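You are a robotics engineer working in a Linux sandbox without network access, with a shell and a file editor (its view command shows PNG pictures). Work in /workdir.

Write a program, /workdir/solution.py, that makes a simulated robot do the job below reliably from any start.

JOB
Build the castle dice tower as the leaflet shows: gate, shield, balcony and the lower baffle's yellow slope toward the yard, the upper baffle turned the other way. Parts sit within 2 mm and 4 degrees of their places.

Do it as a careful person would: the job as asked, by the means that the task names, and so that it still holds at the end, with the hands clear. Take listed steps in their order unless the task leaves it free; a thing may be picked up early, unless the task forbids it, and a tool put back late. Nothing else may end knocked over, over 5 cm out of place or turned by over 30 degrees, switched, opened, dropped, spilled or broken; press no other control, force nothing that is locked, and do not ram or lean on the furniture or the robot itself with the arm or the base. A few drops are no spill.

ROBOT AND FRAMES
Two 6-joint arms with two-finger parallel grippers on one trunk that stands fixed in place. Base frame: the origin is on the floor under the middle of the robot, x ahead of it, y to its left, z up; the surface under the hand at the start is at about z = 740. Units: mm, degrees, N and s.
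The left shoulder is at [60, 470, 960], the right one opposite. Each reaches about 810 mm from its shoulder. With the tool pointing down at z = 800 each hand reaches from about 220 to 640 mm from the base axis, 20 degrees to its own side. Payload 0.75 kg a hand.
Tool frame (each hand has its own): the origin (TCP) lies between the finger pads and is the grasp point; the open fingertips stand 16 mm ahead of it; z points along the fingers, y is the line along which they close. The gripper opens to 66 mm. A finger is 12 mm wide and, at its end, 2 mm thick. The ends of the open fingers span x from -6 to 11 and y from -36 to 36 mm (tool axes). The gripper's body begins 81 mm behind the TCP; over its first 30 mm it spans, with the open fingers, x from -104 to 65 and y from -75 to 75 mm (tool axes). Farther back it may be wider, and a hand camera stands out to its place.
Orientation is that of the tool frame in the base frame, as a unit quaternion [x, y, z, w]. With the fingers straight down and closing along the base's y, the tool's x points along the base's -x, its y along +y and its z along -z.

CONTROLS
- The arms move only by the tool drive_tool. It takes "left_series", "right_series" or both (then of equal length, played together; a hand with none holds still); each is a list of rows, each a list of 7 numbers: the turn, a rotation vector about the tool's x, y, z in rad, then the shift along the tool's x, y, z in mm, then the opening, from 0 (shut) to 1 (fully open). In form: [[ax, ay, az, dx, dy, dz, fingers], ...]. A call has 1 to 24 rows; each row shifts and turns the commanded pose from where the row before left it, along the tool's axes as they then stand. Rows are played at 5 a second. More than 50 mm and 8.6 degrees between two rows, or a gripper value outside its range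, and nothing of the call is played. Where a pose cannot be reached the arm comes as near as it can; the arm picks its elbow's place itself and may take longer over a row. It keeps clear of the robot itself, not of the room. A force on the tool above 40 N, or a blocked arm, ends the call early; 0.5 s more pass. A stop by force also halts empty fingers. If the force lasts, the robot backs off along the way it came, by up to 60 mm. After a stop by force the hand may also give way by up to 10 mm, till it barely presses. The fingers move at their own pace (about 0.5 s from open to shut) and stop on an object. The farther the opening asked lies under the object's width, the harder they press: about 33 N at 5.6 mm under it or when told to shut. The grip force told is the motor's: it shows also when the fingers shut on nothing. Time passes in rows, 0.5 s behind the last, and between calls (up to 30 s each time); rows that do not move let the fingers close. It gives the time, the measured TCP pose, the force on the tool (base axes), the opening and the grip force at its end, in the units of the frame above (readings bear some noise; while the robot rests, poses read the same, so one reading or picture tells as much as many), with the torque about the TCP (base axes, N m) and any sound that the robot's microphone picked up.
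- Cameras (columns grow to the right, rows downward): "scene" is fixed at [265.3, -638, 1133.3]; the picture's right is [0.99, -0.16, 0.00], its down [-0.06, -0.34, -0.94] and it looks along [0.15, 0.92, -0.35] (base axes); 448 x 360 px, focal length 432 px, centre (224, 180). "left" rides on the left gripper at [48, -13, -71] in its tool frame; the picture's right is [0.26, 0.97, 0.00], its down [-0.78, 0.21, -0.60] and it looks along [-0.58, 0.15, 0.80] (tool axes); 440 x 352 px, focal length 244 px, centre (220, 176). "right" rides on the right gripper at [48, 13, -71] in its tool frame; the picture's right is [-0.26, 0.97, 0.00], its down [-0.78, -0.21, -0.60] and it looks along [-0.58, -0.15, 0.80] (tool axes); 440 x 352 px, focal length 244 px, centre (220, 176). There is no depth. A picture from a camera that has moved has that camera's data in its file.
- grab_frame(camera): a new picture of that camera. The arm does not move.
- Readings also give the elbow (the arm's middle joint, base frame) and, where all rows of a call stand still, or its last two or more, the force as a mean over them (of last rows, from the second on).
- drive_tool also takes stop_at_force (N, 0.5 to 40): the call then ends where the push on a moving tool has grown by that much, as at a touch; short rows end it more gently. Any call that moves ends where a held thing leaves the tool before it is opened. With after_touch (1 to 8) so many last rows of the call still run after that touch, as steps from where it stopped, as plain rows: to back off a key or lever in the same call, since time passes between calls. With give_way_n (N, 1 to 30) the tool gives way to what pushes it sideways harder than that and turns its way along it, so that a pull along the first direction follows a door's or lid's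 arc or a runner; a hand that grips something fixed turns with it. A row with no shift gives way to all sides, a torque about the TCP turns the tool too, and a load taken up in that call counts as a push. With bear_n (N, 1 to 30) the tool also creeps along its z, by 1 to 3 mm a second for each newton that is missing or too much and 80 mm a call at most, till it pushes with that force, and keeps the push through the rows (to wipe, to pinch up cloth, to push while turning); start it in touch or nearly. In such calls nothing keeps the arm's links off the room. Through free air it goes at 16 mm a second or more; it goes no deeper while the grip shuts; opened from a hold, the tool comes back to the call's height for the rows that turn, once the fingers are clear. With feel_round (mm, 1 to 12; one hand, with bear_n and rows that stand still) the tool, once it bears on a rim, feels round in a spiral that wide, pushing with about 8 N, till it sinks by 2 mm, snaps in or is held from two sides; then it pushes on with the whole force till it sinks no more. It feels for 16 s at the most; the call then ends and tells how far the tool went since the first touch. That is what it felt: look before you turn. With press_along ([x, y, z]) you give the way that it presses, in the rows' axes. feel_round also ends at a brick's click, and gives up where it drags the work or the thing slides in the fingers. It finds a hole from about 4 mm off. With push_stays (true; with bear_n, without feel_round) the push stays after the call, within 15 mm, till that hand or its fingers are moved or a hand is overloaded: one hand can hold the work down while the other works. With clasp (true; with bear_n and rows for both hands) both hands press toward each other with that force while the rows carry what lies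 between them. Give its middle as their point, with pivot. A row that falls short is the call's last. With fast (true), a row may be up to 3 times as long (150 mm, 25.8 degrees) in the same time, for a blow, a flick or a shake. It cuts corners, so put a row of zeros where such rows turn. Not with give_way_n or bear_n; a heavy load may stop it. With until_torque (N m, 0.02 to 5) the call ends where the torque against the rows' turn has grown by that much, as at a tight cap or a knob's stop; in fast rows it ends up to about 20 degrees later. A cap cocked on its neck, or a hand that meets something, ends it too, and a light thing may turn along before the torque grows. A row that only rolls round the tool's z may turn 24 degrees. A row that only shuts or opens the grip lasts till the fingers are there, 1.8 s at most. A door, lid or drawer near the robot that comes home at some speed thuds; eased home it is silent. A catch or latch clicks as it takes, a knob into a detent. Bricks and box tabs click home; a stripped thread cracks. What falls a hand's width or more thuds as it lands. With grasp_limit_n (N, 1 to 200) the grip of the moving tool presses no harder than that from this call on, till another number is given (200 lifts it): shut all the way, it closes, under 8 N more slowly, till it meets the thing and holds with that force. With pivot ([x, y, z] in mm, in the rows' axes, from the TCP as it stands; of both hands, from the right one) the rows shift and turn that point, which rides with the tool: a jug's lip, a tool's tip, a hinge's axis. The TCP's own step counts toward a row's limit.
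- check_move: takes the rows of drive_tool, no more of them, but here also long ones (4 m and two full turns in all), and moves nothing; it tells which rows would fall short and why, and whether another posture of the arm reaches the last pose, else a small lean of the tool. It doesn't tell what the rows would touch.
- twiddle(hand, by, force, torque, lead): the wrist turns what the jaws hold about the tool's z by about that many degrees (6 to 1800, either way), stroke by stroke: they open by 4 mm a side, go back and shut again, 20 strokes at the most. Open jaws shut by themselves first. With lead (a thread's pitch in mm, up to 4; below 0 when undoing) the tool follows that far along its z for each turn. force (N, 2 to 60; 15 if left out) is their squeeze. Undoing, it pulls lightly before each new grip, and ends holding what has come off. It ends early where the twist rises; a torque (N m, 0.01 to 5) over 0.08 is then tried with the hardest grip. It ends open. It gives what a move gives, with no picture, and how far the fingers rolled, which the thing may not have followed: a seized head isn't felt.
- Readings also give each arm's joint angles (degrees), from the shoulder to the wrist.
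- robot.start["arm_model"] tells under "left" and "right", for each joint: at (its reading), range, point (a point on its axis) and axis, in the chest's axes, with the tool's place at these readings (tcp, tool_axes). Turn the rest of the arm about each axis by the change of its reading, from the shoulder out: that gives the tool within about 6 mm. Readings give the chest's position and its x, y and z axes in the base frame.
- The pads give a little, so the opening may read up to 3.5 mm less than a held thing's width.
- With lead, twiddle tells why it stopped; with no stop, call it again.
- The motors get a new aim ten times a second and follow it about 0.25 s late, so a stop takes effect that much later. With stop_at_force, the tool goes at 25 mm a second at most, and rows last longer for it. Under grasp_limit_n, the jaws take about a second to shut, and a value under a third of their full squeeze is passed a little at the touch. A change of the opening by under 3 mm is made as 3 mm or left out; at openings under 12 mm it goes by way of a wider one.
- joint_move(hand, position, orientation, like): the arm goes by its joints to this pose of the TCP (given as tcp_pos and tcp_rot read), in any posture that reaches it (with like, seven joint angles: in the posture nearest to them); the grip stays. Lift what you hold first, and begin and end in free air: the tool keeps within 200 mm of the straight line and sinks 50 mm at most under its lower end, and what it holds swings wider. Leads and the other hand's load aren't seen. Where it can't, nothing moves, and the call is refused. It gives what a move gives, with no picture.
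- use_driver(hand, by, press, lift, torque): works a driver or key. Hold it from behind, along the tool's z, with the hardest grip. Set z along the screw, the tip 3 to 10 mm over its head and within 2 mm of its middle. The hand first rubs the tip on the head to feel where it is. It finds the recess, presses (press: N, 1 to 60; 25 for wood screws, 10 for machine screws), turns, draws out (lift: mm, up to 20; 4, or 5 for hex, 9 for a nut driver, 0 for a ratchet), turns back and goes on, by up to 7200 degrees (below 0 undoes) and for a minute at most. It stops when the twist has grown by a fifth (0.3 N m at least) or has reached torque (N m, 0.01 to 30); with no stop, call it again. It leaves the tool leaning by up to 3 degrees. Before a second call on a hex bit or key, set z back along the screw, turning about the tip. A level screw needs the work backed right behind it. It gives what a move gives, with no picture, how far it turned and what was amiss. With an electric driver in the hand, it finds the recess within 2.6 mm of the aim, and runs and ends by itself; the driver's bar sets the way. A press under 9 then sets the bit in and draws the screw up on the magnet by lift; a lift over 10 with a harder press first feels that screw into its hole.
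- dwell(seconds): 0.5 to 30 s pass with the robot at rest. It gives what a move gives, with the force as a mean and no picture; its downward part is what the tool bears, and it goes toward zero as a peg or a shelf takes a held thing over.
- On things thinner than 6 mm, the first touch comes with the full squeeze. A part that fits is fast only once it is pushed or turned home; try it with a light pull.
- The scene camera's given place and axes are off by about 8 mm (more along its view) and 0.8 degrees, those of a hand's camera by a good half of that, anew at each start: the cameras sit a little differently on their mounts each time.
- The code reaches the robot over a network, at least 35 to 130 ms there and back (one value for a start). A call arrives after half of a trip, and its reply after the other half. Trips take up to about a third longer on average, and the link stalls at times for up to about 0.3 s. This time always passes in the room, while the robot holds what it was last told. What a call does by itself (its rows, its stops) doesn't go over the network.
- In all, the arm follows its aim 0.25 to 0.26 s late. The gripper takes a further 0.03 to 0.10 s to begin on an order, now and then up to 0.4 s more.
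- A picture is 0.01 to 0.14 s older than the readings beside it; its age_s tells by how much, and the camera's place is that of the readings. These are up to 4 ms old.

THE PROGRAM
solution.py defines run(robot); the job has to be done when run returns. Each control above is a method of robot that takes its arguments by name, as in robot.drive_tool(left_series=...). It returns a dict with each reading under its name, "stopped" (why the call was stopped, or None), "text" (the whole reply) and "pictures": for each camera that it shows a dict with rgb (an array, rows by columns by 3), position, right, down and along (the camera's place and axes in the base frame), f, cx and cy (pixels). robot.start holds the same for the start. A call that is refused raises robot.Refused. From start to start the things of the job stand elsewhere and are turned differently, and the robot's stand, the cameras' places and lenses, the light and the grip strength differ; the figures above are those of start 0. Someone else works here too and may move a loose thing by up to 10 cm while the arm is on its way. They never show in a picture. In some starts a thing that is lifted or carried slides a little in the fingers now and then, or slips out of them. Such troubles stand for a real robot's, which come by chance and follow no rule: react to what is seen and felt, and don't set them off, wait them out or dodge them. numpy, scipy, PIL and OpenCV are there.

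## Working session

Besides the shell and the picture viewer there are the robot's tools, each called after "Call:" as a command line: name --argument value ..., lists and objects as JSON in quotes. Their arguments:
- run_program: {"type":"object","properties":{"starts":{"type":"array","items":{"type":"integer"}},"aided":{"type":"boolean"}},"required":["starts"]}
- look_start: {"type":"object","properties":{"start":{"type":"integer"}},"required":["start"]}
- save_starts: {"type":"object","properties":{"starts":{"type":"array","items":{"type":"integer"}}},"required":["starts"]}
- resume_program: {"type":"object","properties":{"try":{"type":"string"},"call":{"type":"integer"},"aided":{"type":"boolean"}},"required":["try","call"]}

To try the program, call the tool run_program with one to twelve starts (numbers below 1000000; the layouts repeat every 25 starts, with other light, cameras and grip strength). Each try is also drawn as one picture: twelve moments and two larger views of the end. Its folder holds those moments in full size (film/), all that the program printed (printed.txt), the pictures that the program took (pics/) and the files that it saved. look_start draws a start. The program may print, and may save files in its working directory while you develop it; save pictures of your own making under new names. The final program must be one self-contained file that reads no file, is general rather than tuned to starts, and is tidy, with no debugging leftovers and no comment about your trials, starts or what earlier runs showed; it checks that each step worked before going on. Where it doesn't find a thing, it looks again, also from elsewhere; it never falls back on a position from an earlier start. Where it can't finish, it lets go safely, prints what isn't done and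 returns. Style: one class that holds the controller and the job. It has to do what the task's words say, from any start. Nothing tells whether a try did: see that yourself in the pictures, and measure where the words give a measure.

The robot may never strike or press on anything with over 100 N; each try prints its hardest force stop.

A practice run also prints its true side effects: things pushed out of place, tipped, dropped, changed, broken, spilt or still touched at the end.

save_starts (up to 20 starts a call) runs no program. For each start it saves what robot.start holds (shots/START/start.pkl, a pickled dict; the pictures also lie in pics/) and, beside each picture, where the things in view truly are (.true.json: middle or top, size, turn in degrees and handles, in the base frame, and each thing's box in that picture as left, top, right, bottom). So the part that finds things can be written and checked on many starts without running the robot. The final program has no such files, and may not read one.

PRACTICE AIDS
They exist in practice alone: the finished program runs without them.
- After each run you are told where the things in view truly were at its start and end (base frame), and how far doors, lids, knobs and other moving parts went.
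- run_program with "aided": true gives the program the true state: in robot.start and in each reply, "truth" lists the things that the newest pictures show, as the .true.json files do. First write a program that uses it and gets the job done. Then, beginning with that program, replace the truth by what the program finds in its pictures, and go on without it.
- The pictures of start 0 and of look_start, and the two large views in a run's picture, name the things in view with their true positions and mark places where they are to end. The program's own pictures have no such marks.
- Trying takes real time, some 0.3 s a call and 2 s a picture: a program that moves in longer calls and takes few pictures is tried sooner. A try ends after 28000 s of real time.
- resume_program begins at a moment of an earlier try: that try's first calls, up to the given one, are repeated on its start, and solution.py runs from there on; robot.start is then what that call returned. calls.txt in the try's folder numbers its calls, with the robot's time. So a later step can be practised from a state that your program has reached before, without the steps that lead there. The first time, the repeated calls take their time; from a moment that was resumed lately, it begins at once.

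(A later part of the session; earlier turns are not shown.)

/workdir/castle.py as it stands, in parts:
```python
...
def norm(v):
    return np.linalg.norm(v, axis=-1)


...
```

```bash
cd /workdir && sed -n 255,298p src/g_job.py; cat src/f_move.py
```

```text
        tower = self.tower
        self.site, slide = tower.T, None
        if len(tower.members) == 1 and not self.suits(tower.T):
            slide = self.plan_slide()
            self.site = slide.poses[-1] if slide else shift(310, -RIM_Y, TABLE_Z)
        parts = self.queue()
        if self.site is tower.T:
            awkward = [body for body in parts if not self.direct_way(body, body.T)]
        elif slide:
            awkward = [body for body in parts if self.in_the_way(slide, body.kind, body.T)]
            if not awkward:
                return lambda: self.slide_yard(slide)
        else:
            awkward = self.blockers(tower)
        for _ in range(3):
            for body in sorted(awkward, key=lambda body: body.T[0, 3]):
                move = self.plan_aside(body, slide)
                if move:
                    return lambda: self.move(body, *move)
            way = self.site is tower.T and self.direct_way(parts[0], parts[0].T)
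            if way:
                return lambda: self.build_on(parts[0], *way)
            awkward = [other for body in awkward for other in self.blockers(body)]
        for body in self.loose("ramp"):
            way = next(self.ways_to_take("ramp", body.T, NUDGES, self.obstacles(body)), None)
            if way and not any(self.ways_to_take("ramp", body.T, MOVING_GRIPS["ramp"], [])):
                return lambda: self.nudge(body, *way)
        raise Trouble(f"found no way to get at the {parts[0].kind if self.site is tower.T else 'yard'}")

    # ------------------------------------------------------------ handling the parts

    def reach_for(self, arm, body, grip):
        self.set_fingers(arm, grip.opening)
        self.travel(arm, body.T @ grip.approach @ shift(z=-BACK_OFF))
        self.loosen(body, ON_TABLE * [3, 3, 1, 1, 1, 15])
        self.sight(arm, body)
        slack, arm.engaged = np.array([1.5, 1.2, 2.5, 1.5, 1.5, 1.5]), True
        self.glide(arm, body.T @ grip.approach @ shift(z=-40))
        self.settle(arm, body.T @ grip.approach @ shift(z=-40), np.eye(4), 1.3 * slack, 3)
        self.glide(arm, body.T @ grip.approach)
        self.settle(arm, body.T @ grip.approach, np.eye(4), slack, 3)
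        self.sight(arm, body)

    def nudge(self, body, arm, grip):

    # ------------------------------------------------------------ moving

    def note(self, text):
        print(f"{self.clock:6.1f} s  {text}")

    def read(self, reply):
        self.clock = reply["clock"]
        for side, arm in self.arms.items():
            arm.reading = pose(reply[side + "_tcp_pos"], Rotation.from_quat(reply[side + "_tcp_rot"]).as_matrix())
            arm.q, arm.gap = joints_for(side, arm.reading), reply[side + "_finger_gap"]
            arm.angles = reply[side + "_joint angles"]

    def tool(self, arm, q=None):
        return true_tool(arm.side, arm.q if q is None else q, arm.errors)

    def take_aim(self, arm):
        """Makes the arm's commanded pose known: the rows of drive_tool count from it."""
        arm.aim, arm.sag = arm.reading, SAG
        self.read(self.robot.joint_move(hand=arm.side, position=arm.aim[:3, 3].tolist(), like=list(arm.angles),
                                        orientation=Rotation.from_matrix(arm.aim[:3, :3]).as_quat().tolist()))

    def play(self, arm, aims):
        rows, last = [], arm.aim
        for aim in aims:
            step = untwist(inverse(last) @ aim)
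            count = int(max(norm(step[:3]) / 48, norm(step[3:]) / 8.4)) + 1
            for between in [last @ twist(step * k / count) for k in range(1, count)] + [aim]:
                d, last = untwist(inverse(last) @ between), between
                rows.append([*np.radians(d[3:]).tolist(), *d[:3].tolist(), arm.opening / 66])
        arm.parked, arm.aim = False, None
        for first in range(0, len(rows), 24):
            reply = self.robot.drive_tool(**{arm.side + "_series": rows[first:first + 24]})
            self.read(reply)
            if arm.held and self.slipped(arm):
                raise Trouble(f"the {arm.held.kind} slipped out of the {arm.side} hand")
            if reply["stopped"]:
                raise Trouble(f"the {arm.side} arm was stopped: {reply['stopped']}")
        arm.aim = last

    def slipped(self, arm):
        return arm.gap < arm.held.gap - max(2, 0.3 * arm.held.gap)

    def set_fingers(self, arm, opening):
        if opening != arm.opening:
            arm.opening = opening
            self.play(arm, [arm.aim] * 3)

    def follow(self, arm, path, free=True):
        """Takes the joints through these readings, one a row, aiming ahead by their friction, which free moves teach."""
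        path = np.where(np.abs(path - arm.q).max(0) > 0.5 * JERK, path, arm.q)
        way, aims = np.zeros(6), []
        for before, q in zip([arm.q, *path], path):
            way = np.where(np.abs(q - before) > 0.002, np.sign(q - before), way)
            aims.append(q + way * arm.friction)
        # The last aim takes the pull off the joints, so that they don't creep on.
        self.play(arm, links(arm.side, np.array(aims + aims[-1:] * 2 + [path[-1]]) - arm.sag)[2])
        overshoot = free * way * np.clip(arm.q - path[-1], -0.6, 0.6)
        arm.sag = arm.sag + 0.25 * way * overshoot
        arm.friction = np.clip(arm.friction - 0.2 * overshoot, 0.4 * FRICTION, 3 * FRICTION)

    def line(self, arm, T, step):
        """Readings along the straight line from the tool's pose to T."""
        start = self.tool(arm)
        d = untwist(inverse(start) @ T)
        shares = np.linspace(0, 1, int(max(norm(d[:3]) / step, norm(d[3:]) / 4)) + 2)[1:, None]
        return readings_for(arm.side, start @ twist(d * shares), arm.errors)

    def glide(self, arm, T, step=9, free=True):
        """Moves the tool along a short straight line."""
        path = self.line(arm, T, step)
        if not within_limits(path).all():
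            raise Trouble(f"the {arm.side} arm can't follow a straight line here")
        self.follow(arm, path, free)

    def retreat(self, arm, T):
        """Moves the tool away from the parts, as straight and as far towards T as the joints allow."""
        path = np.vstack([arm.q, self.line(arm, T, 9)])
        self.follow(arm, np.minimum(path[np.isfinite(path).all(1)], JOINT_MAX - 1))

    def settle(self, arm, T, point, slack, tries, free=True):
        """Nudges single joints until the frame `point` of the tool is within the slack of its place at T."""
        for attempt in range(tries + 1):
            now = self.tool(arm) @ point
            motion = untwist(inverse(now) @ self.tool(arm, arm.q + 0.01 * np.eye(6)) @ point).T / 0.01 / np.c_[slack]
            error = untwist(inverse(now) @ T @ point) / slack
            if norm(error) < 1 + 0.06 * attempt or attempt == tries:
                return norm(error)
            options = []
            for used in map(np.array, itertools.product((False, True), repeat=6)):
                d = used * np.linalg.solve((motion * used).T @ (motion * used) + np.eye(6), (motion * used).T @ error)
                if used.any() and (np.abs(d) > 0.5 * JERK)[used].all():
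                    options.append((norm(error - motion @ d) ** 2 + 0.5 * ((motion * JERK * used) ** 2).sum(), d))
            if not options:
                return norm(error)
            self.follow(arm, arm.q + min(options, key=lambda option: option[0])[1][None], free)

    # ------------------------------------------------------------ keeping clear

    def obstacles(self, *but):
        return [(m, body.T @ place) for body in self.bodies if not any(body is other for other in but) for m, place in body.members]

    def clearance(self, arm, q, gap, obstacles, held=None):
        """Least room round arm, hand and held part at each of the postures q."""
        balls = hand_points(gap)
        if held:
            balls = np.vstack([balls, np.c_[apply(held.T, SKINS[held.kind]), np.full(len(SKINS[held.kind]), 3)]])
        elbow, wrist, _ = links(arm.side, q)
        forearm = np.linspace(wrist[:, :3, 3], elbow[:, :3, 3], 9, axis=1)
        points = np.concatenate([apply(self.tool(arm, q), balls[:, :3]), forearm], 1)
        radii = np.r_[balls[:, 3], np.full(9, 52)] + np.zeros(points.shape[:2])
        height = points[..., 2] - TABLE_Z
        room = np.minimum(height, norm(np.maximum(points[..., ::2] - STAND_EDGE, 0))) - radii
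        if self.headroom is not None:
            leaning = points - np.clip(height - radii, 0, 270)[..., None] * [0.3, 0, 0]
            room = np.minimum(room, np.maximum(on_map(self.headroom, leaning), height - 275) - radii - 4)
        for model, T in obstacles:
            near = norm(points - apply(T, model.centre)) < norm(model.half) + radii + 20
            room[near] = np.minimum(room[near], distance_to(model, apply(inverse(T), points[near])) - radii[near])
        return room.min(1)

    def can_take(self, arm, poses, gap, obstacles, held=None):
        q = readings_for(arm.side, poses, arm.errors)
        return bool(within_limits(q, SPARE / 2).all()) and self.clearance(arm, q, gap, obstacles, held).min() > 0

    def steps_between(self, arm, a, b):
        tools = links(arm.side, np.linspace(a, b, 5))[2]
        steps = untwist(inverse(tools[:-1]) @ tools[1:])
        return max(norm(steps[:, :3]).sum() / 32, norm(steps[:, 3:]).sum() / 6.5)

    def route(self, arm, goal, widening):
        """Postures to pass on a short way to the posture goal, on which the room grows so fast from each end."""
        obstacles = self.obstacles()
        ends = np.array([arm.q, goal])
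        tools = links(arm.side, ends)[2]
        inward = np.stack([-np.cos(np.radians(ends[:, 0])), -np.sin(np.radians(ends[:, 0])), [0, 0]], -1)
        nodes = [joints_for(arm.side, pose(inward * pull + [0, 0, rise]) @ tools)
                 for rise in (25, 50, 100, 160, 230) for pull in (0, 70, 170)]
        nodes += [joints_for(arm.side, self.over_table(arm, reach, ends[:, 0], z)) * [1, 1, 1, 1, 1, 0] + ends * [0, 0, 0, 0, 0, 1]
                  for reach, z in ((330, 900), (330, 1040), (480, 1030))]
        nodes = np.vstack(nodes)
        nodes = nodes[within_limits(nodes, SPARE / 2)]
        nodes = np.vstack([ends, nodes[self.clearance(arm, nodes, arm.gap, obstacles, arm.held) > 8]])
        room = np.minimum(self.clearance(arm, nodes, arm.gap, obstacles, arm.held) - 2, 10)
        places = links(arm.side, nodes)[2][:, :3, 3]
        lengths = norm(places[:, None] - places) + 1.5 * np.abs(nodes[:, None] - nodes).max(-1) + 50
        queue, done = [(0, 0, [0])], set()
        while queue:
            _, length, path = heapq.heappop(queue)
            here = path[-1]
            if here in done:
                continue
            if here:
                a, b = nodes[path[-2]], nodes[here]
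                count = int(3 * self.steps_between(arm, a, b)) + 2
                growth = widening * np.arange(count)
                need = np.minimum(np.minimum(room[path[-2]] + growth, room[here] + growth[::-1]), 10)
                if (self.clearance(arm, np.linspace(a, b, count), arm.gap, obstacles, arm.held) < need).any():
                    continue
            if here == 1:
                return list(nodes[path[1:]])
            done.add(here)
            for k in set(range(len(nodes))) - done:
                heapq.heappush(queue, (length + lengths[here, k] + lengths[k, 1] * (k != 1), length + lengths[here, k], path + [k]))
        return []

    def over_table(self, arm, reach, swing, z):
        """Tool pose pointing down, so far from the shoulder and in this direction."""
        return shift(*SHOULDERS[arm.side][:2], z) @ turn("z", swing) @ shift(x=reach) @ DOWN

    def travel(self, arm, T):
        for other in self.arms.values():
            if other is not arm:
                self.park(other)
        self.go(arm, T)

    def go(self, arm, T):
        goal = readings_for(arm.side, T, arm.errors)
        if not within_limits(goal):
            raise Trouble(f"out of the {arm.side} arm's reach")
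        way = self.route(arm, goal, 1.5) or self.route(arm, goal, 0)
        if not way:
            raise Trouble(f"no clear way for the {arm.side} arm")
        for q in way:
            self.follow(arm, np.linspace(arm.q, q, int(self.steps_between(arm, arm.q, q)) + 2)[1:])

    def park(self, arm):
        if not arm.parked:
            self.go(arm, self.over_table(arm, 300, -4 * np.sign(SHOULDERS[arm.side][1]), 960))
            arm.parked = True

    # ------------------------------------------------------------ looking

    def snap(self, arm):
        shot = self.robot.grab_frame(camera=arm.side)["pictures"][arm.side]
        return Bag(arm=arm, q=arm.q, gap=arm.gap, shot=shot, clock=self.clock)

    def develop(self, pic):
        vars(pic).update(vars(make_picture(pic.shot, pic.arm.table)))
        pic.up = inverse(self.camera(pic))[:3, 2]
        pic.hand = finger_scene(pic.arm.mount, pic.gap)
        if pic.arm.held:
            self.follow_held(pic)
            pic.hand.append((MODELS[pic.arm.held.kind], inverse(pic.arm.mount) @ pic.arm.held.T))
        pic.hand_mask = covered(pic, pic.hand)
        pic.arm.picture = pic
        return pic

    def look(self, arm):
        return self.develop(self.snap(arm))

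    def follow_held(self, pic):
        """Finds how the held part sits in the fingers; it may have slid along them."""
        arm, held = pic.arm, pic.arm.held
        model, others, fingers = MODELS[held.kind], pic.hand + self.scenery(pic), covered(pic, pic.hand, 3)

        def refit(T, doubt, odds):
            spread = untwist(inverse(T) @ PADS @ twist(np.diag(doubt)) @ inverse(PADS) @ T)
            found = fit(pic, [(model, np.eye(4))], inverse(arm.mount) @ T, others, spread.T @ spread)
            if not found:
                return Bag(T=T, quality=0, merit=0)
            match = paint_match(pic, [(model, found.T)], fingers, mercy=0.5)
            merit = odds * found.quality ** 2 * np.sqrt(found.length) * match.score ** 3 / max(match.visible, 1) ** 2
            return Bag(T=arm.mount @ found.T, quality=found.quality, merit=merit)

        def best_of(fits):
            return max(fits, key=lambda found: found.merit)

        unmoved, near = refit(held.T, (0.7, 0.5, 0.7, 0.6, 1, 0.6), 1), (3, 0.8, 3, 1, 4, 1)
        best = best_of([unmoved, refit(held.T, near, 0.88), refit(held.T, (7, 1, 7, 2, 10, 2), 0.8),
                        refit(held.T, (2, 1.5, 2, 4, 3, 6), 0.75)]
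                       + [refit(shift(z=slide) @ held.T, (1.5, 0.6, 3, 0.8, 2 + slide / 2, 0.8), 0.85) for slide in (5, 10, 15, 20)])
        if best.quality < 0.33:
            best = best_of([best] + [refit(PADS @ turn("y", angle) @ inverse(PADS) @ held.T, (4, 1, 4, 2, 7, 2), 0.7)
                                     for angle in range(-75, 76, 15) if angle])
        if best is not unmoved:
            best = best_of([best, refit(best.T, near, 0.8)])
        held.quality = best.quality
        if best.quality > 0.25:
            held.T = best.T

    def viewpoints(self, wanted, count):
        """Tool poses from which the cameras best see the wanted cells of the table (which they discount)."""
        cells = grid(MAP_LOW, MAP_HIGH, CELL)[::4, ::4]
        points = np.concatenate([cells, np.full(cells.shape[:2] + (1,), TABLE_Z + 15)], -1)
        options, obstacles = [], self.obstacles()
        for arm in self.arms.values():
            shot = self.robot.start["pictures"][arm.side]
            lens = make_picture(shot, 0)
            blind = np.pad(covered(lens, finger_scene(arm.mount, 66)), 1, constant_values=True)
            free = cv2.distanceTransform((~blind).astype(np.uint8), cv2.DIST_L2, 3)
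            for reach, swing, z in itertools.product((250, 310, 370, 430, 490), range(0, 73, 8), (940, 1000)):
                T = self.over_table(arm, reach, -swing * np.sign(SHOULDERS[arm.side][1]), z)
                if T[0, 3] > 205 and self.can_take(arm, np.array([T, shift(z=-20) @ T]), 66, obstacles):
                    local = apply(inverse(T @ arm.mount), points)
                    at = np.where(local[..., 2:] > 20, project(lens, local), -9).astype(np.float32)
                    border = cv2.remap(free, at[..., 0], at[..., 1], cv2.INTER_NEAREST) * norm(local) / lens.f
                    options.append((arm, T, np.clip((border - 25) / 25, 0, 1) * np.clip((480 - norm(local)) / 200, 0, 1)))
        chosen = []
        for _ in range(count):
            arm, T, sees = options.pop(int(np.argmax([(sees * wanted).sum() for _, _, sees in options])))
            wanted *= 1 - 0.85 * sees
            chosen.append((arm, T))
        return sorted(chosen, key=lambda view: (view[0].side, -abs(view[1][1, 3])))

    def survey(self):
        """Looks over the table until all parts are found; the first pictures also calibrate the cameras."""
        x, y = np.moveaxis(grid(MAP_LOW, MAP_HIGH, CELL)[::4, ::4], -1, 0)
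        wanted = ((x > 220) & (x < 780) & (np.abs(y) < 580)) * np.where(np.abs(y) < 420, 1, 0.5)
        for count in (14, 6, 6, 6):
            raw = []
            for arm, T in self.viewpoints(wanted, count):
                self.travel(arm, T)
                raw.append(self.snap(arm))
            for arm in self.arms.values():
                if arm.table is None:
                    shots = [pic.shot for pic in raw if pic.arm is arm] + [self.robot.start["pictures"][arm.side]]
                    arm.table = table_colour(shots)
                    brightest = dict(shots[0], rgb=np.max([shot["rgb"] for shot in shots], 0))
                    arm.mount = find_mount(make_picture(brightest, arm.table), arm.side, arm.gap)
            self.take_stock([self.develop(pic) for pic in raw])
            while self.doubtful():
                self.peek(self.doubtful()[0])
            if not self.missing():
                return
            self.note(f"still looking for: {', '.join(self.missing())}")

    def vantage(self, face, slant):
        """Arm and tool pose to look at a frame from its -y side, as slanting as reach allows up to this sine."""
        yaw, lean = np.mgrid[0:360:15, -60:61:12].reshape(2, -1)
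        tools, options = face @ turn("z", yaw) @ DOWN @ turn("y", lean) @ shift(z=-110), []
        for arm in self.arms.values():
            eye, q = (inverse(face) @ tools @ arm.mount)[:, :3, 3], readings_for(arm.side, tools, arm.errors)
            costs = np.maximum(eye[:, 1] / norm(eye), -slant) + np.abs(lean) / 600 + np.abs(q[:, 3]) / 400 + 0.1 * arm.parked
            options += [(costs[k], arm, tools[k]) for k in np.flatnonzero(within_limits(q, SPARE))]
        for _, arm, T in sorted(options, key=lambda option: option[0]):
            if self.can_take(arm, np.array([T, shift(z=-20) @ T]), 66, self.obstacles()):
                return arm, T
        raise Trouble("no place to look from")

    def peek(self, body):
        """Looks at the front of a part whose kind or heading is in doubt, and the next time at its back."""
        self.note(f"taking another look at the {body.kind}")
        spot = body.T @ inverse(nearest_rest(body.kind, body.T))
        face = spot @ turn("z", 180 * body.peeks) @ shift(0, -MODELS[body.kind].half[1], 15)
        body.peeks += 1
        if not self.attempt(lambda: self.inspect(*self.vantage(face, 0.55))):
            self.sort_out()

    def inspect(self, arm, T):
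        """Looks at the parts with the open hand from this pose."""
        self.set_fingers(arm, 66)
        self.travel(arm, T)
        self.update(self.look(arm))
```

```bash
cd /workdir && cat src/b_shapes.py; cat t61.py; python t61.py 038 | head -100
```

```text
# ---------------------------------------------------------------- shapes of the parts (front = -y)

GREEN, STONE, WOOD, YELLOW, BEIGE, RED, BLUE, FINGER = range(8)
A, B = 27, 33  # half width and half depth of a storey
WALL, SKIRT, REBATE = 5.3, 2, 5.5  # thickness of its wall; thickness and height of the skirt that goes over the lip below
RIM_Y = 32.2  # place of the tower along the courtyard


def block(x0, x1, y0, y1, z0, z1, paint=STONE):
    return np.array(list(itertools.product((x0, x1), (y0, y1), (z0, z1))), float), paint


def ring(a, b, profile, paint=STONE, sides=range(4)):
    """Mitred walls round the half sizes a x b; the profile lists (inset, height)."""
    corners = [(-1, -1), (1, -1), (1, 1), (-1, 1), (-1, -1)]
    return [(np.array([(sx * (a - o), sy * (b - o), z) for sx, sy in corners[k:k + 2] for o, z in profile], float), paint)
            for k in sides]


def wall(a, b, thickness, z0, z1, paint=STONE, sides=range(4)):
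    return ring(a, b, [(0, z0), (thickness, z0), (thickness, z1), (0, z1)], paint, sides)


def prism(axis, start, end, outline, paint):
    return np.array([np.insert(p, axis, s) for p in np.array(outline, float) for s in (start, end)]), paint


def lathe(x, y, profile, paint=STONE, facets=20):
    angles = np.arange(facets) * 2 * np.pi / facets
    return np.array([(x + r * np.cos(a), y + r * np.sin(a), z) for r, z in profile for a in angles]), paint


def lip(z, paint=STONE):
    return ring(A, B, [(WALL, z), (2.3, z), (2.3, z + 3.4), (3.9, z + 5), (WALL, z + 5)], paint)


def storey(height, paint=STONE, sides=range(4)):
    return wall(A, B, SKIRT, 0, REBATE, paint, sides) + wall(A, B, WALL, REBATE, height, paint, sides) + lip(height, paint)


def part_pieces():
    """Each kind of part as a list of convex pieces (corner points, paint)."""
    gate, radius = storey(40, sides=(1, 2, 3)), 16.35
    for s in (-1, 1):
        gate += [block(s * radius, s * A, -B, WALL - B, REBATE, 40), block(s * radius, s * A, -B, SKIRT - B, 0, REBATE)]
    arch = [(radius * np.cos(a), 17 + radius * np.sin(a)) for a in np.linspace(0, np.pi, 7)]
    gate += [prism(1, -B, WALL - B, [u, v, (u[0], 40), (v[0], 40)], STONE) for u, v in zip(arch, arch[1:])]

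    slope = [(y, z - d) for y, z in ((WALL - B, 21.6), (2.7, 7)) for d in (0, 2)]
    baffle = storey(16.2, WOOD) + [prism(0, WALL - A, A - WALL, slope, YELLOW)]

    emblem = [(-7.1, 24.1), (7.1, 24.1), (7.1, 12.7), (0, 4.1), (-7.1, 12.7)]
    shield = storey(28) + [prism(1, -B - 0.5, -B, emblem, RED)]

    balcony = storey(28) + [block(-14.2, 14.2, -42, -B, 5.4, 7.4, BLUE), block(-14.2, 14.2, -42, -39.65, 7.4, 15.7, BLUE)]
    balcony += [block(s * 14.2, s * 11.85, -39.65, -B, 7.4, 15.7, BLUE) for s in (-1, 1)]

    ramp = [prism(0, -21.6, 21.6, [(-27.55, 0), (27.55, 0), (27.55, 30.7), (21.35, 30.7), (-27.55, 4.4)], BEIGE)]

    x, y, floor, merlon, pitch = 46.1, -74.1, 15.5, 4.1, 14.02
    yard = [block(-48, 48, -76, 76, 0, floor), block(-x, x, y, y + WALL, floor, 29)]
    yard += [block(m - merlon, m + merlon, y, y + WALL, 29, 34) for m in pitch * np.arange(-3, 4)]
    for s in (-1, 1):
        yard.append(block(s * x, s * (x - WALL), y + WALL, -8.1, floor, 29))
        yard += [block(s * x, s * (x - WALL), m - merlon, m + merlon, 29, 34) for m in pitch * np.arange(4) - 55.9]
    yard.append(block(WALL - x, x - WALL, y + WALL, -3.9, floor, floor + 0.2, GREEN))
    yard += [(points + [0, RIM_Y, 0], paint) for points, paint in lip(floor)]

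    crown = wall(A, B, SKIRT, 0, 5.1) + wall(29, 35, 7.15, 5.1, 15)
    for s, along_x, along_y in ((-1, (-1, -1 / 3, 1 / 3, 1), (-1, 0, 1)), (1, (-1, -1 / 3, 1 / 3), (-1, 0))):
        crown += [block(k * 24.5 - 4.5, k * 24.5 + 4.5, s * 35, s * 30, 15, 21) for k in along_x]
        crown += [block(s * 29, s * 24, k * 16 - 4.5, k * 16 + 4.5, 15, 21) for k in along_y]
    crown += [block(12.8, 29, 18.8, 35, 15, 21.9), lathe(20.9, 26.9, [(3.55, 21.9), (3.55, 29.1), (2.75, 29.9)])]

    turret = [lathe(0, 0, [(7.95, 0), (7.95, 20.9)]), lathe(0, 0, [(10, 20.9), (1.5, 35.7)], RED),
              lathe(0, 0, [(1.5, 35.7), (0.3, 41.3)], YELLOW, 6)]
    return dict(yard=yard, ramp=ramp, gate=gate, baffle=baffle, shield=shield, balcony=balcony, crown=crown, turret=turret)


def finger_pieces(side):
    blade = [(x, y, 16) for x in (-1.9, 8.1) for y in (0.1, 1.4)] + [(x, y, -40) for x in (-20.6, 19.6) for y in (4.9, 24.4)]
    knuckle = [(x, y, z) for y in (4.5, 28)
               for x, z in ((19.6, -40), (27, -48), (29, -55), (27, -61), (21, -66), (21, -81), (-22, -81), (-25, -55), (-20.6, -40))]
    return [(np.array(points) * [1, side, 1], FINGER) for points in (blade, knuckle)]


def make_model(pieces, spacing=1.5):
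    """Face planes for ray casting, and points along every edge that can show."""
    m = Bag(points=[points for points, _ in pieces], paint=np.array([paint for _, paint in pieces]))
    planes, rows, first = [], [], 0
    for points in m.points:
        hull = ConvexHull(points)
        normals = hull.equations[:, :3]
        planes.append(hull.equations[np.unique(hull.equations.round(4) + 0.0, axis=0, return_index=True)[1]])
        for f, k in np.ndindex(hull.neighbors.shape):
            g = hull.neighbors[f, k]
            if g > f and normals[f] @ normals[g] < 0.9999:
                i, j = np.delete(hull.simplices[f], k)
                n, edge = max(1, round(norm(points[i] - points[j]) / spacing)), len(rows)
                rows += [(edge, first + i, first + j, (s + 0.5) / n, *normals[f], *normals[g]) for s in range(n)]
        first += len(points)
    most = max(map(len, planes))
    m.planes = np.array([np.vstack([q] + [q[:1]] * (most - len(q))) for q in planes])
    m.corners = np.vstack(m.points)
    m.centre, m.half = (m.corners.max(0) + m.corners.min(0)) / 2, np.ptp(m.corners, axis=0) / 2

    rows = np.array(rows)
    (edge, i, j), share, n1, n2 = rows[:, :3].astype(int).T, rows[:, 3:4], rows[:, 4:7], rows[:, 7:]
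    along = m.corners[j] - m.corners[i]
    p, along = m.corners[i] + share * along, along / norm(along)[:, None]
    around = []
    for a in np.arange(12) * np.pi / 6 + 0.13:
        probe = p + 0.05 * (np.cos(a) * n1 + np.sin(a) * np.cross(along, n1))
        within = (np.einsum("pkj,nj->npk", m.planes[:, :, :3], probe) + m.planes[:, :, 3] < 0).all(2)
        around.append(np.where(within, m.paint, -1).max(1))
    around = np.array(around).T
    filled, smooth = (around >= 0).sum(1), (n1 * n2).sum(1) > 0.93
    two_paints = np.where(around >= 0, around, 99).min(1) != around.max(1)
    k = np.flatnonzero((filled < 12) & ((filled != 6) | two_paints | smooth))
    k = k[np.sort(np.unique(np.round(p[k] / 0.05).astype(int), axis=0, return_index=True)[1])]
    m.p, m.along, m.edge, m.n1, m.n2, m.smooth = p[k], along[k], edge[k], n1[k], n2[k], smooth[k]
    return m


def distance_to(model, points):
    """Distance from points (in the model's frame) to the model; 0 inside it."""
    if not hasattr(model, "distances"):
        model.low = model.corners.min(0) - 15.5
        cells = np.stack(np.meshgrid(*map(np.arange, model.low, model.corners.max(0) + 16), indexing="ij"), -1)
        empty = np.ones(cells.shape[:3], bool)
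        for corners, planes in zip(model.points, model.planes):
            box = tuple(map(slice, (corners.min(0) - model.low).astype(int), (corners.max(0) - model.low + 2).astype(int)))
            empty[box] &= (cells[box] @ planes[:, :3].T + planes[:, 3] > 0.01).any(-1)
        model.distances = np.maximum(distance_transform_edt(empty) - 0.5, 0)
    cell = points - model.low
    nearest = np.clip(np.rint(cell), 0, np.subtract(model.distances.shape, 1)).astype(int)
    return model.distances[tuple(np.moveaxis(nearest, -1, 0))] + 0.7 * np.maximum(norm(cell - nearest) - 0.9, 0)


def skin(model, spacing=16):
    """Points all over a model's hull."""
    corners = model.corners[ConvexHull(model.corners).vertices]
    points = np.vstack([corners, model.p, model.centre + model.half * np.mgrid[-1:1:5j, -1:1:7j, -1:-1:1j].reshape(3, -1).T])
    points = points[np.argsort(-norm((points - model.centre) / model.half), kind="stable")]
    return points[np.unique(np.floor((points - model.centre) / spacing), axis=0, return_index=True)[1]]


def resting_poses(kind):
    """How a part can lie on the table: upright, on its back, and in the other ways that it may land."""
    model = MODELS[kind]
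    tumbles = [("x", -90), ("x", 90), ("x", 180), ("y", -90), ("y", 90)]
    tumbles = dict(yard=[], turret=[("x", -84), ("x", -120)], ramp=tumbles[:1]).get(kind, tumbles)
    turned = [turn(*tumble) @ pose(-model.centre) for tumble in tumbles]
    return [np.eye(4)] + [shift(z=-apply(T, model.corners)[:, 2].min()) @ T for T in turned]


def nearest_rest(kind, T):
    return max(RESTS[kind], key=lambda rest: rest[2, :3] @ T[2, :3])


def on_table(kind, T):
    """The pose in which a part at about the pose T comes to rest."""
    rest = nearest_rest(kind, T)
    spot = T @ inverse(rest)
    return shift(*spot[:2, 3], TABLE_Z) @ turn("z", heading(spot)) @ rest


MODELS = {kind: make_model(pieces) for kind, pieces in part_pieces().items()}
SKINS = {kind: skin(model) for kind, model in MODELS.items()}
RESTS = {kind: resting_poses(kind) for kind in MODELS}
FINGERS = {side: make_model(finger_pieces(side)) for side in (1, -1)}


import re,glob,sys,numpy as np
for f in sorted(glob.glob(f'runs/{sys.argv[1]}_start*/log.txt')):
    L=open(f).read().split('\n'); out=[]; s=None
    for i,l in enumerate(L):
        if 'settle' in l: s=np.array(re.findall(r'\[([^\]]*)\]',l)[2].split(),float)
        m=re.search(r'look(\d+)',l)
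        if m: k=m[1]
        if 'TRY turret' in l:
            a,b=(np.array(re.findall(r'\[([^\]]*)\]',x)[1].split(),float) for x in ([x for x in L[i-8:i] if 'standoff' in x][-1],L[i+1]))
            out.append(f"{'+' if b[2]<2.5 else '-'}{k} s({s[0]:.1f},{s[1]:.1f}) e({a[0]:.1f},{a[1]:.1f},{b[2]:.1f})")
    print(f[5:-8],' '.join(out))
038_start100 -74 s(0.0,-0.5) e(1.4,-0.9,7.8) -76 s(0.0,0.2) e(0.5,-0.6,7.8) -78 s(-0.5,-0.0) e(-0.2,-1.6,8.1) -80 s(0.3,0.1) e(1.8,-0.9,7.9) -82 s(0.2,-0.3) e(0.1,-0.9,8.0) -84 s(-0.3,-0.4) e(-0.9,-1.0,7.8) +87 s(-0.0,0.0) e(-0.6,0.1,0.1) +90 s(0.2,-0.1) e(-0.2,-0.1,1.9) -92 s(-0.2,-0.1) e(-0.3,-0.4,8.2) -94 s(0.0,-0.2) e(-0.5,-0.9,7.9) -96 s(-0.2,-0.1) e(-0.6,-0.7,8.3) +98 s(-0.2,0.4) e(-1.2,0.8,0.0) -101 s(-0.2,-0.2) e(2.0,-1.6,8.1) -103 s(-0.3,-0.2) e(1.2,-1.3,8.1) -105 s(0.3,0.4) e(2.2,0.7,8.1) -107 s(-0.5,-0.1) e(-0.1,-0.3,8.1) +109 s(-0.2,0.5) e(-0.9,1.5,0.4) -112 s(0.1,0.2) e(1.2,-0.2,8.2) -114 s(0.2,0.0) e(0.6,-0.2,8.3) -116 s(0.0,-0.3) e(0.7,-0.2,8.1) +118 s(-0.4,-0.4) e(-1.0,0.3,0.1)
038_start101 +79 s(-0.1,0.2) e(-0.6,-1.3,-0.6) +82 s(0.3,-0.2) e(-0.6,-0.7,-1.1) +85 s(0.5,-0.1) e(-0.8,-0.8,-0.7) +88 s(-0.3,0.2) e(-0.6,-0.5,-0.7) +91 s(-0.2,-0.3) e(-0.6,-1.0,-0.7)
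038_start105 +74 s(-0.3,0.3) e(-0.2,0.0,0.8) +77 s(-0.2,-0.4) e(0.5,-0.8,0.7) +80 s(0.1,0.2) e(1.9,-1.3,0.6) +83 s(-0.1,0.2) e(0.2,-0.4,0.9) +86 s(0.1,-0.1) e(0.8,-0.8,0.9)
038_start106 +80 s(-0.1,0.2) e(1.6,0.1,-2.2) +83 s(-0.2,0.1) e(1.6,0.3,-1.9) +86 s(0.2,-0.5) e(0.7,-0.5,-2.0) +89 s(0.3,0.2) e(2.2,0.5,-2.4) +92 s(-0.2,-0.0) e(0.1,-0.2,-1.4)
038_start107 +75 s(0.2,0.4) e(-1.1,-0.3,-2.6) -78 s(0.1,0.1) e(-0.3,0.0,5.7) -80 s(-0.1,-0.3) e(0.2,-0.3,6.3) +82 s(-0.2,-0.5) e(-1.3,-0.0,-1.8) -85 s(0.0,0.3) e(-0.1,0.1,7.5) +87 s(0.4,0.1) e(-0.4,-0.5,-0.9) +90 s(0.2,-0.2) e(-0.6,-0.5,-1.4) -93 s(-0.3,0.1) e(0.4,0.3,6.2) +95 s(0.2,-0.2) e(-2.0,-0.3,-1.0)
038_start109 +78 s(-0.3,-0.1) e(-0.9,1.0,-0.7) +81 s(-0.2,0.3) e(-0.5,0.8,0.3) -84 s(-0.2,0.1) e(0.3,-0.4,8.3) +86 s(-0.5,-0.0) e(-0.8,1.0,0.3) -89 s(-0.0,0.1) e(-0.1,0.2,8.2) -91 s(-0.1,0.0) e(-0.2,0.4,8.2) +93 s(-0.1,-0.6) e(-0.3,-0.4,0.1) +96 s(0.4,0.1) e(-0.4,1.5,1.2)
038_start111 +71 s(-0.3,-0.5) e(-0.9,1.4,-2.0) +74 s(-0.1,0.2) e(-1.2,2.2,-2.0) +77 s(0.4,-0.9) e(-1.1,1.6,-1.2) +80 s(-0.4,-0.1) e(-0.9,1.3,-1.8) +83 s(0.5,-0.1) e(-0.5,1.4,-1.9)
038_start127 +90 s(0.0,0.1) e(-0.2,-0.2,-0.6) +93 s(0.3,0.1) e(-0.1,-0.1,0.4) +96 s(-0.0,0.0) e(-1.0,-1.4,-0.0) +99 s(0.4,-0.1) e(0.1,-0.1,-0.3) +102 s(0.5,0.3) e(0.0,-0.2,-0.0)
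038_start128 -72 s(-0.1,0.3) e(0.5,0.1,8.1) +74 s(0.5,-0.3) e(0.7,-0.3,-0.5) +77 s(0.2,0.2) e(-1.0,-0.7,-0.1) +80 s(0.2,-0.2) e(0.8,-0.3,-0.2) +83 s(-0.2,0.0) e(-1.2,-0.8,0.0) -86 s(-0.1,0.4) e(1.4,1.2,7.7) -88 s(0.1,0.2) e(1.7,0.6,7.8) +90 s(-0.1,0.1) e(-1.1,-0.3,-0.4)
038_start133 +77 s(-0.3,0.2) e(0.5,1.1,-0.0) +80 s(0.1,0.1) e(1.5,2.2,0.7) +83 s(-0.4,-0.3) e(0.2,0.3,-0.1) +86 s(0.4,0.0) e(0.8,0.8,-0.0) +89 s(0.2,-0.1) e(1.1,1.4,1.1)
```

```bash
cd /workdir && cat > t70.py <<'E'
import numpy as np
rng=np.random.default_rng(0)
N=200000
for sb in (0.5,0.7,1.0):
  for name,f in dict(none=lambda k:0*k,a=lambda k:0.8*k**0.3,b=lambda k:0.5*np.sqrt(k),c=lambda k:0.6*np.sqrt(k),d=lambda k:0.4*np.sqrt(k)).items():
    k=np.arange(12); off=f(k)[:,None]*np.c_[np.cos(2.4*k),np.sin(2.4*k)]
    b=rng.normal(0,sb,(N,1,2)); e=b+off+rng.normal(0,0.4,(N,12,2))
    ok=np.linalg.norm(e,axis=-1)<1.15; fail=np.cumprod(~ok,1).mean(0)
    print(sb,name,fail[[0,1,2,5,9,11]].round(4),'mean tries',(1+fail[:-1].sum()).round(2))
E
python t70.py; cat src/c_kin.py | sed -n 1,161p
```

```text
0.5 none [0.2007 0.0797 0.0446 0.0159 0.0073 0.0055] mean tries 1.44
0.5 a [0.1984 0.1092 0.0533 0.0066 0.0011 0.0006] mean tries 1.42
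0.5 b [0.2003 0.093  0.044  0.0067 0.0009 0.0004] mean tries 1.39
0.5 c [0.1986 0.0964 0.0463 0.0064 0.0012 0.0008] mean tries 1.39
0.5 d [0.1985 0.0878 0.0423 0.008  0.0015 0.0007] mean tries 1.39
0.7 none [0.3613 0.2186 0.1605 0.095  0.0651 0.0571] mean tries 2.43
0.7 a [0.3626 0.239  0.1443 0.0346 0.0086 0.005 ] mean tries 2.0
0.7 b [0.3618 0.2272 0.1456 0.0461 0.0126 0.007 ] mean tries 2.04
0.7 c [0.3619 0.2319 0.1441 0.0387 0.0093 0.005 ] mean tries 2.01
0.7 d [0.3608 0.2248 0.1484 0.0562 0.0196 0.0121] mean tries 2.11
1.0 none [0.5654 0.4406 0.3796 0.2949 0.2462 0.2309] mean tries 4.62
1.0 a [0.565  0.4378 0.3259 0.1469 0.0702 0.0525] mean tries 3.35
1.0 b [0.5638 0.4374 0.3426 0.1827 0.0888 0.0632] mean tries 3.58
1.0 c [0.5667 0.4383 0.3364 0.1603 0.0674 0.0448] mean tries 3.41
1.0 d [0.5644 0.4385 0.3518 0.2092 0.1189 0.0916] mean tries 3.8
# ---------------------------------------------------------------- arm geometry

TABLE_Z = 740
STAND_EDGE = (186, 835)  # x and z of the front edge of the slab that carries the arms
UPPER_ARM, FOREARM, HAND, CRANK = 305.9, 300.0, 199.7, 11.31
SHOULDERS = {"left": np.array([60, 470, 960.0]), "right": np.array([60, -470, 960.0])}
JOINT_MIN = np.array([-120, -103, 18, -110, 8, -174])
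JOINT_MAX = np.array([120, 70, 175, 110, 125, 174])
DOWN = turn("y", 180)
PADS = shift(3, 0, 12)  # where the fingers touch a part, in the tool frame


def links(side, q):
    """Poses of elbow, wrist and tool for the joint angles q."""
    q = np.moveaxis(np.asarray(q, float), -1, 0)
    elbow = pose(SHOULDERS[side]) @ turn("z", q[0]) @ turn("y", q[1] + CRANK) @ shift(z=UPPER_ARM)
    wrist = elbow @ turn("y", q[2] - CRANK) @ shift(z=FOREARM)
    return elbow, wrist, wrist @ turn("z", q[3]) @ turn("y", q[4]) @ turn("z", q[5]) @ shift(z=HAND)


def joints_for(side, T):
    """Joint angles for the tool pose T, elbow up; NaN where it is out of reach."""
    x, y, z = np.moveaxis(T[..., :3, 3] - HAND * T[..., :3, 2] - SHOULDERS[side], -1, 0)
    r = np.hypot(x, y)
    d = np.hypot(r, z)
    d = np.where(d < UPPER_ARM + FOREARM, d, np.nan)
    upper = np.arctan2(r, z) - np.arccos(np.clip((UPPER_ARM ** 2 + d * d - FOREARM ** 2) / (2 * UPPER_ARM * d), -1, 1))
    fore = np.degrees(np.arctan2(r - UPPER_ARM * np.sin(upper), z - UPPER_ARM * np.cos(upper)))
    swing, lift = np.degrees(np.arctan2(y, x)), np.degrees(upper) - CRANK
    M = turn("y", -fore) @ turn("z", -swing) @ T
    wrist = np.arctan2(M[..., 1, 2], M[..., 0, 2]), np.arccos(np.clip(M[..., 2, 2], -1, 1)), np.arctan2(M[..., 2, 1], -M[..., 2, 0])
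    return np.stack([swing, lift, fore - lift, *np.degrees(wrist)], -1)


def within_limits(q, spare=0):
    return ((q > JOINT_MIN + spare) & (q < JOINT_MAX - spare)).all(-1)


def bending(q, errors):
    """How far the joints truly are from their readings: fixed offsets and sag under the arm's weight."""
    upper, fore = np.sin(np.radians(q[..., 1] + CRANK)), np.sin(np.radians(q[..., 1] + q[..., 2]))
    hand = np.sin(np.radians(q[..., 1] + q[..., 2] + q[..., 4]))
    load = np.stack([0 * hand, upper + 0.7 * fore + 0.2 * hand - 1, fore + 0.3 * hand - 1, 0 * hand, hand, 0 * hand], -1)
    return errors[..., :6] + errors[..., 6:12] * load


def true_tool(side, q, errors):
    """Tool pose at the readings q, given the arm's errors: offsets, sag, place of shoulder and of fingers."""
    base = pose(SHOULDERS[side]) @ twist(errors[..., 12:18]) @ pose(-SHOULDERS[side])
    return base @ links(side, q + bending(q, errors))[2] @ twist(errors[..., 18:])


def readings_for(side, T, errors):
    """Inverse of true_tool."""
    base = pose(SHOULDERS[side]) @ twist(errors[12:18]) @ pose(-SHOULDERS[side])
    q = joints_for(side, inverse(base) @ T @ inverse(twist(errors[18:])))
    return q - bending(q - bending(q, errors), errors)


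def hand_points(gap):
    """Balls (tool frame; x, y, z, radius) that cover the fingers, the camera and the gripper's body."""
    balls = [(54, y, -80, 24) for y in (-13, 13)] + [(0, 0, z, 58) for z in (-140, -170, -200)]
    balls += [(x, y, -81, 9) for x in np.linspace(-104, 65, 10) for y in np.linspace(-75, 75, 9)]
    balls += [(x, y, -115, 9) for x in np.linspace(-104, 65, 5) for y in np.linspace(-75, 75, 5)]
    for z in (16, 12, 8, 4, 0, -5, -10, -16, -24, -34, -46, -62):
        s = (16 - max(z, -46)) / 56
        balls += [(x, side * (gap / 2 + y), z, 2.5 + 3 * s) for side in (1, -1)
                  for x in np.linspace(-2.5 - 18.7 * s, 8.5 + 11.5 * s, 3) for y in (4.8 * s, 2 + 23 * s)]
    return np.array(balls)


def can_open(kind, grip):
    """Whether the opened fingers stand clear of the part that they held."""
    balls = hand_points(grip.opening)
    return (distance_to(MODELS[kind], apply(inverse(grip.held), balls[:, :3])) > balls[:, 3]).all()


def make_grips(rows):
    """Ways to hold a part, each from the fingertips' middle in the part's frame and the tool's heading and lean.

    A grip with skew or roll comes at the part askew; the closing fingers then turn the part into line.
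    """
    x, y, z, yaw, lean, skew, roll, width, opening, cost = np.array(rows, float).T
    leaning = DOWN @ turn("y", lean)
    held = inverse(shift(x, y, z) @ turn("z", yaw) @ leaning @ shift(-3, 0, -16))
    approach = shift(x, y, z) @ turn("z", yaw + skew) @ leaning @ turn("x", roll) @ shift(-3, 0, -16)
    cost += np.abs(lean) / 10 + np.abs(skew) / 5 + np.abs(roll) / 4 + 3 * (roll != 0)
    return [Bag(held=h, approach=a, width=w, opening=o, cost=c) for h, a, w, o, c in zip(held, approach, width, opening, cost)]


def both_ways(*values):
    return sorted({0, *values, *np.negative(values)})


LEANS = both_ways(15, 25, 33, 40, 45, 49, 53, 56)
# Grips across a part: place along it, height of the fingertips and width.
ACROSS = dict(gate=(0, 22, 54), baffle=(0, 5, 54), shield=(0, 12, 54), balcony=(0, 12, 54), crown=(0, 9, 58),
              ramp=(15, 9, 43), turret=(0, 10, 18))
# Height of the fingertips when they pinch a wall.
PINCH = dict(yard=20, gate=34, baffle=8, shield=19, balcony=19, crown=9)


def fitting_grips(kind):
    """Upright or nearly upright grips across a part, as used to put it on the tower."""
    y, z, width = ACROSS[kind]
    yaws = range(0, 360, 30) if kind == "turret" else (90, 270)
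    return make_grips([(0, y, z + abs(lean) / 10, yaw, lean, 0, 0, width, min(66, width + 20), 0)
                       for lean in (0, 12, -12) for yaw in yaws])


def moving_grips(kind):
    """All grips for moving a part about the table: across it or on a wall, upright or leaning for reach."""
    thickness = 7 if kind == "crown" else 5
    a, b = 22 + thickness / 2, 28 + thickness / 2
    walls = [(-43.7, -31, 90), (43.7, -31, 90), (0, -71.7, 0)] if kind == "yard" else [(a, 0, 90), (-a, 0, 90), (0, b, 0), (0, -b, 0)]
    pinches, rows = list(itertools.product(both_ways(7, 14), both_ways(12, 22, 30), [0])), []
    if kind != "yard":
        pinches += [(along, 0, roll) for along in both_ways(8) for roll in both_ways(20, 28, 36, 42) if roll]
    for lean, flip in itertools.product(LEANS, (0, 180)):
        lowest = 4 + 6 * abs(np.sin(np.radians(lean)))
        if kind in PINCH:
            z = max(PINCH[kind], lowest + 16 * (kind == "yard"))
            for x, y, yaw in walls:
                rows += [(x + along * (not yaw), y + along * bool(yaw), max(z, 13 * bool(roll)), yaw + flip, lean, skew, roll,
                          thickness, 24, 2 + abs(along) / 30) for along, skew, roll in pinches]
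        if kind == "turret":
            z = 17 - 8 * np.cos(np.radians(2 * lean))
            rows += [(0, 0, z, yaw + flip, lean, 0, 0, 18, 40, 0) for yaw in range(0, 180, 15)]
        elif kind == "ramp":
            rows += [(0, y, max(9, lowest + 0.55 * abs(roll)), 90 + flip, lean, skew, roll, 43, 66, abs(y - 15) / 30)
                     for y in (8, 15, 21) for skew in both_ways(12, 22, 30) for roll in both_ways(12, 20)]
        elif kind != "yard":
            _, z, width = ACROSS[kind]
            rows += [(0, y, max(z, lowest), 90 + flip, lean, skew, 0, width, 66, abs(y) / 30)
                     for y in both_ways(10, 18) for skew in both_ways(66 - width)]
    return make_grips(rows)


def tumbling_grips(kind):
    """Grips for a fallen part: across its middle from all round, and across the height of a side wall."""
    y, _, width = ACROSS[kind]
    z = dict(gate=22, shield=15, balcony=15, turret=21).get(kind, 11)
    ways = [(shift(0, y, z) @ turn("z", 90) @ turn("y", lean), width) for lean in range(0, 360, 5)]
    if kind in PINCH:
        height = 21 if kind == "crown" else 2 * MODELS[kind].half[2]
        ways += [(shift(19 * side, 0, height / 2) @ turn("z", 90 * side + lean) @ turn("x", -90), height - 1)
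                 for side in (1, -1) for lean in (0, 20, -20)]
    depth = 4.5 if kind == "turret" else 2.5
    tools = [(T @ turn("z", flip) @ shift(-3, 0, depth - 16), width) for T, width in ways for flip in (0, 180)]
    return [Bag(held=inverse(T), approach=T, width=width, opening=min(66, width + 20), cost=0) for T, width in tools]


STOCK = dict(yard=1, ramp=1, gate=1, baffle=2, shield=1, balcony=1, crown=1, turret=1)
FITTING_GRIPS = {kind: fitting_grips(kind) for kind in ACROSS}
MOVING_GRIPS = {kind: moving_grips(kind) for kind in STOCK}
TUMBLING_GRIPS = {kind: tumbling_grips(kind) + MOVING_GRIPS[kind] for kind in ACROSS}
# Places behind a corner of the ramp from which the opening fingers push it round.
NUDGES = make_grips([(x, 48, 12, flip, lean, skew, 0, 12, 12, 0)
                     for x in (17, -17) for flip in (0, 180) for lean in LEANS for skew in both_ways(12, 22, 32, 42)])
```

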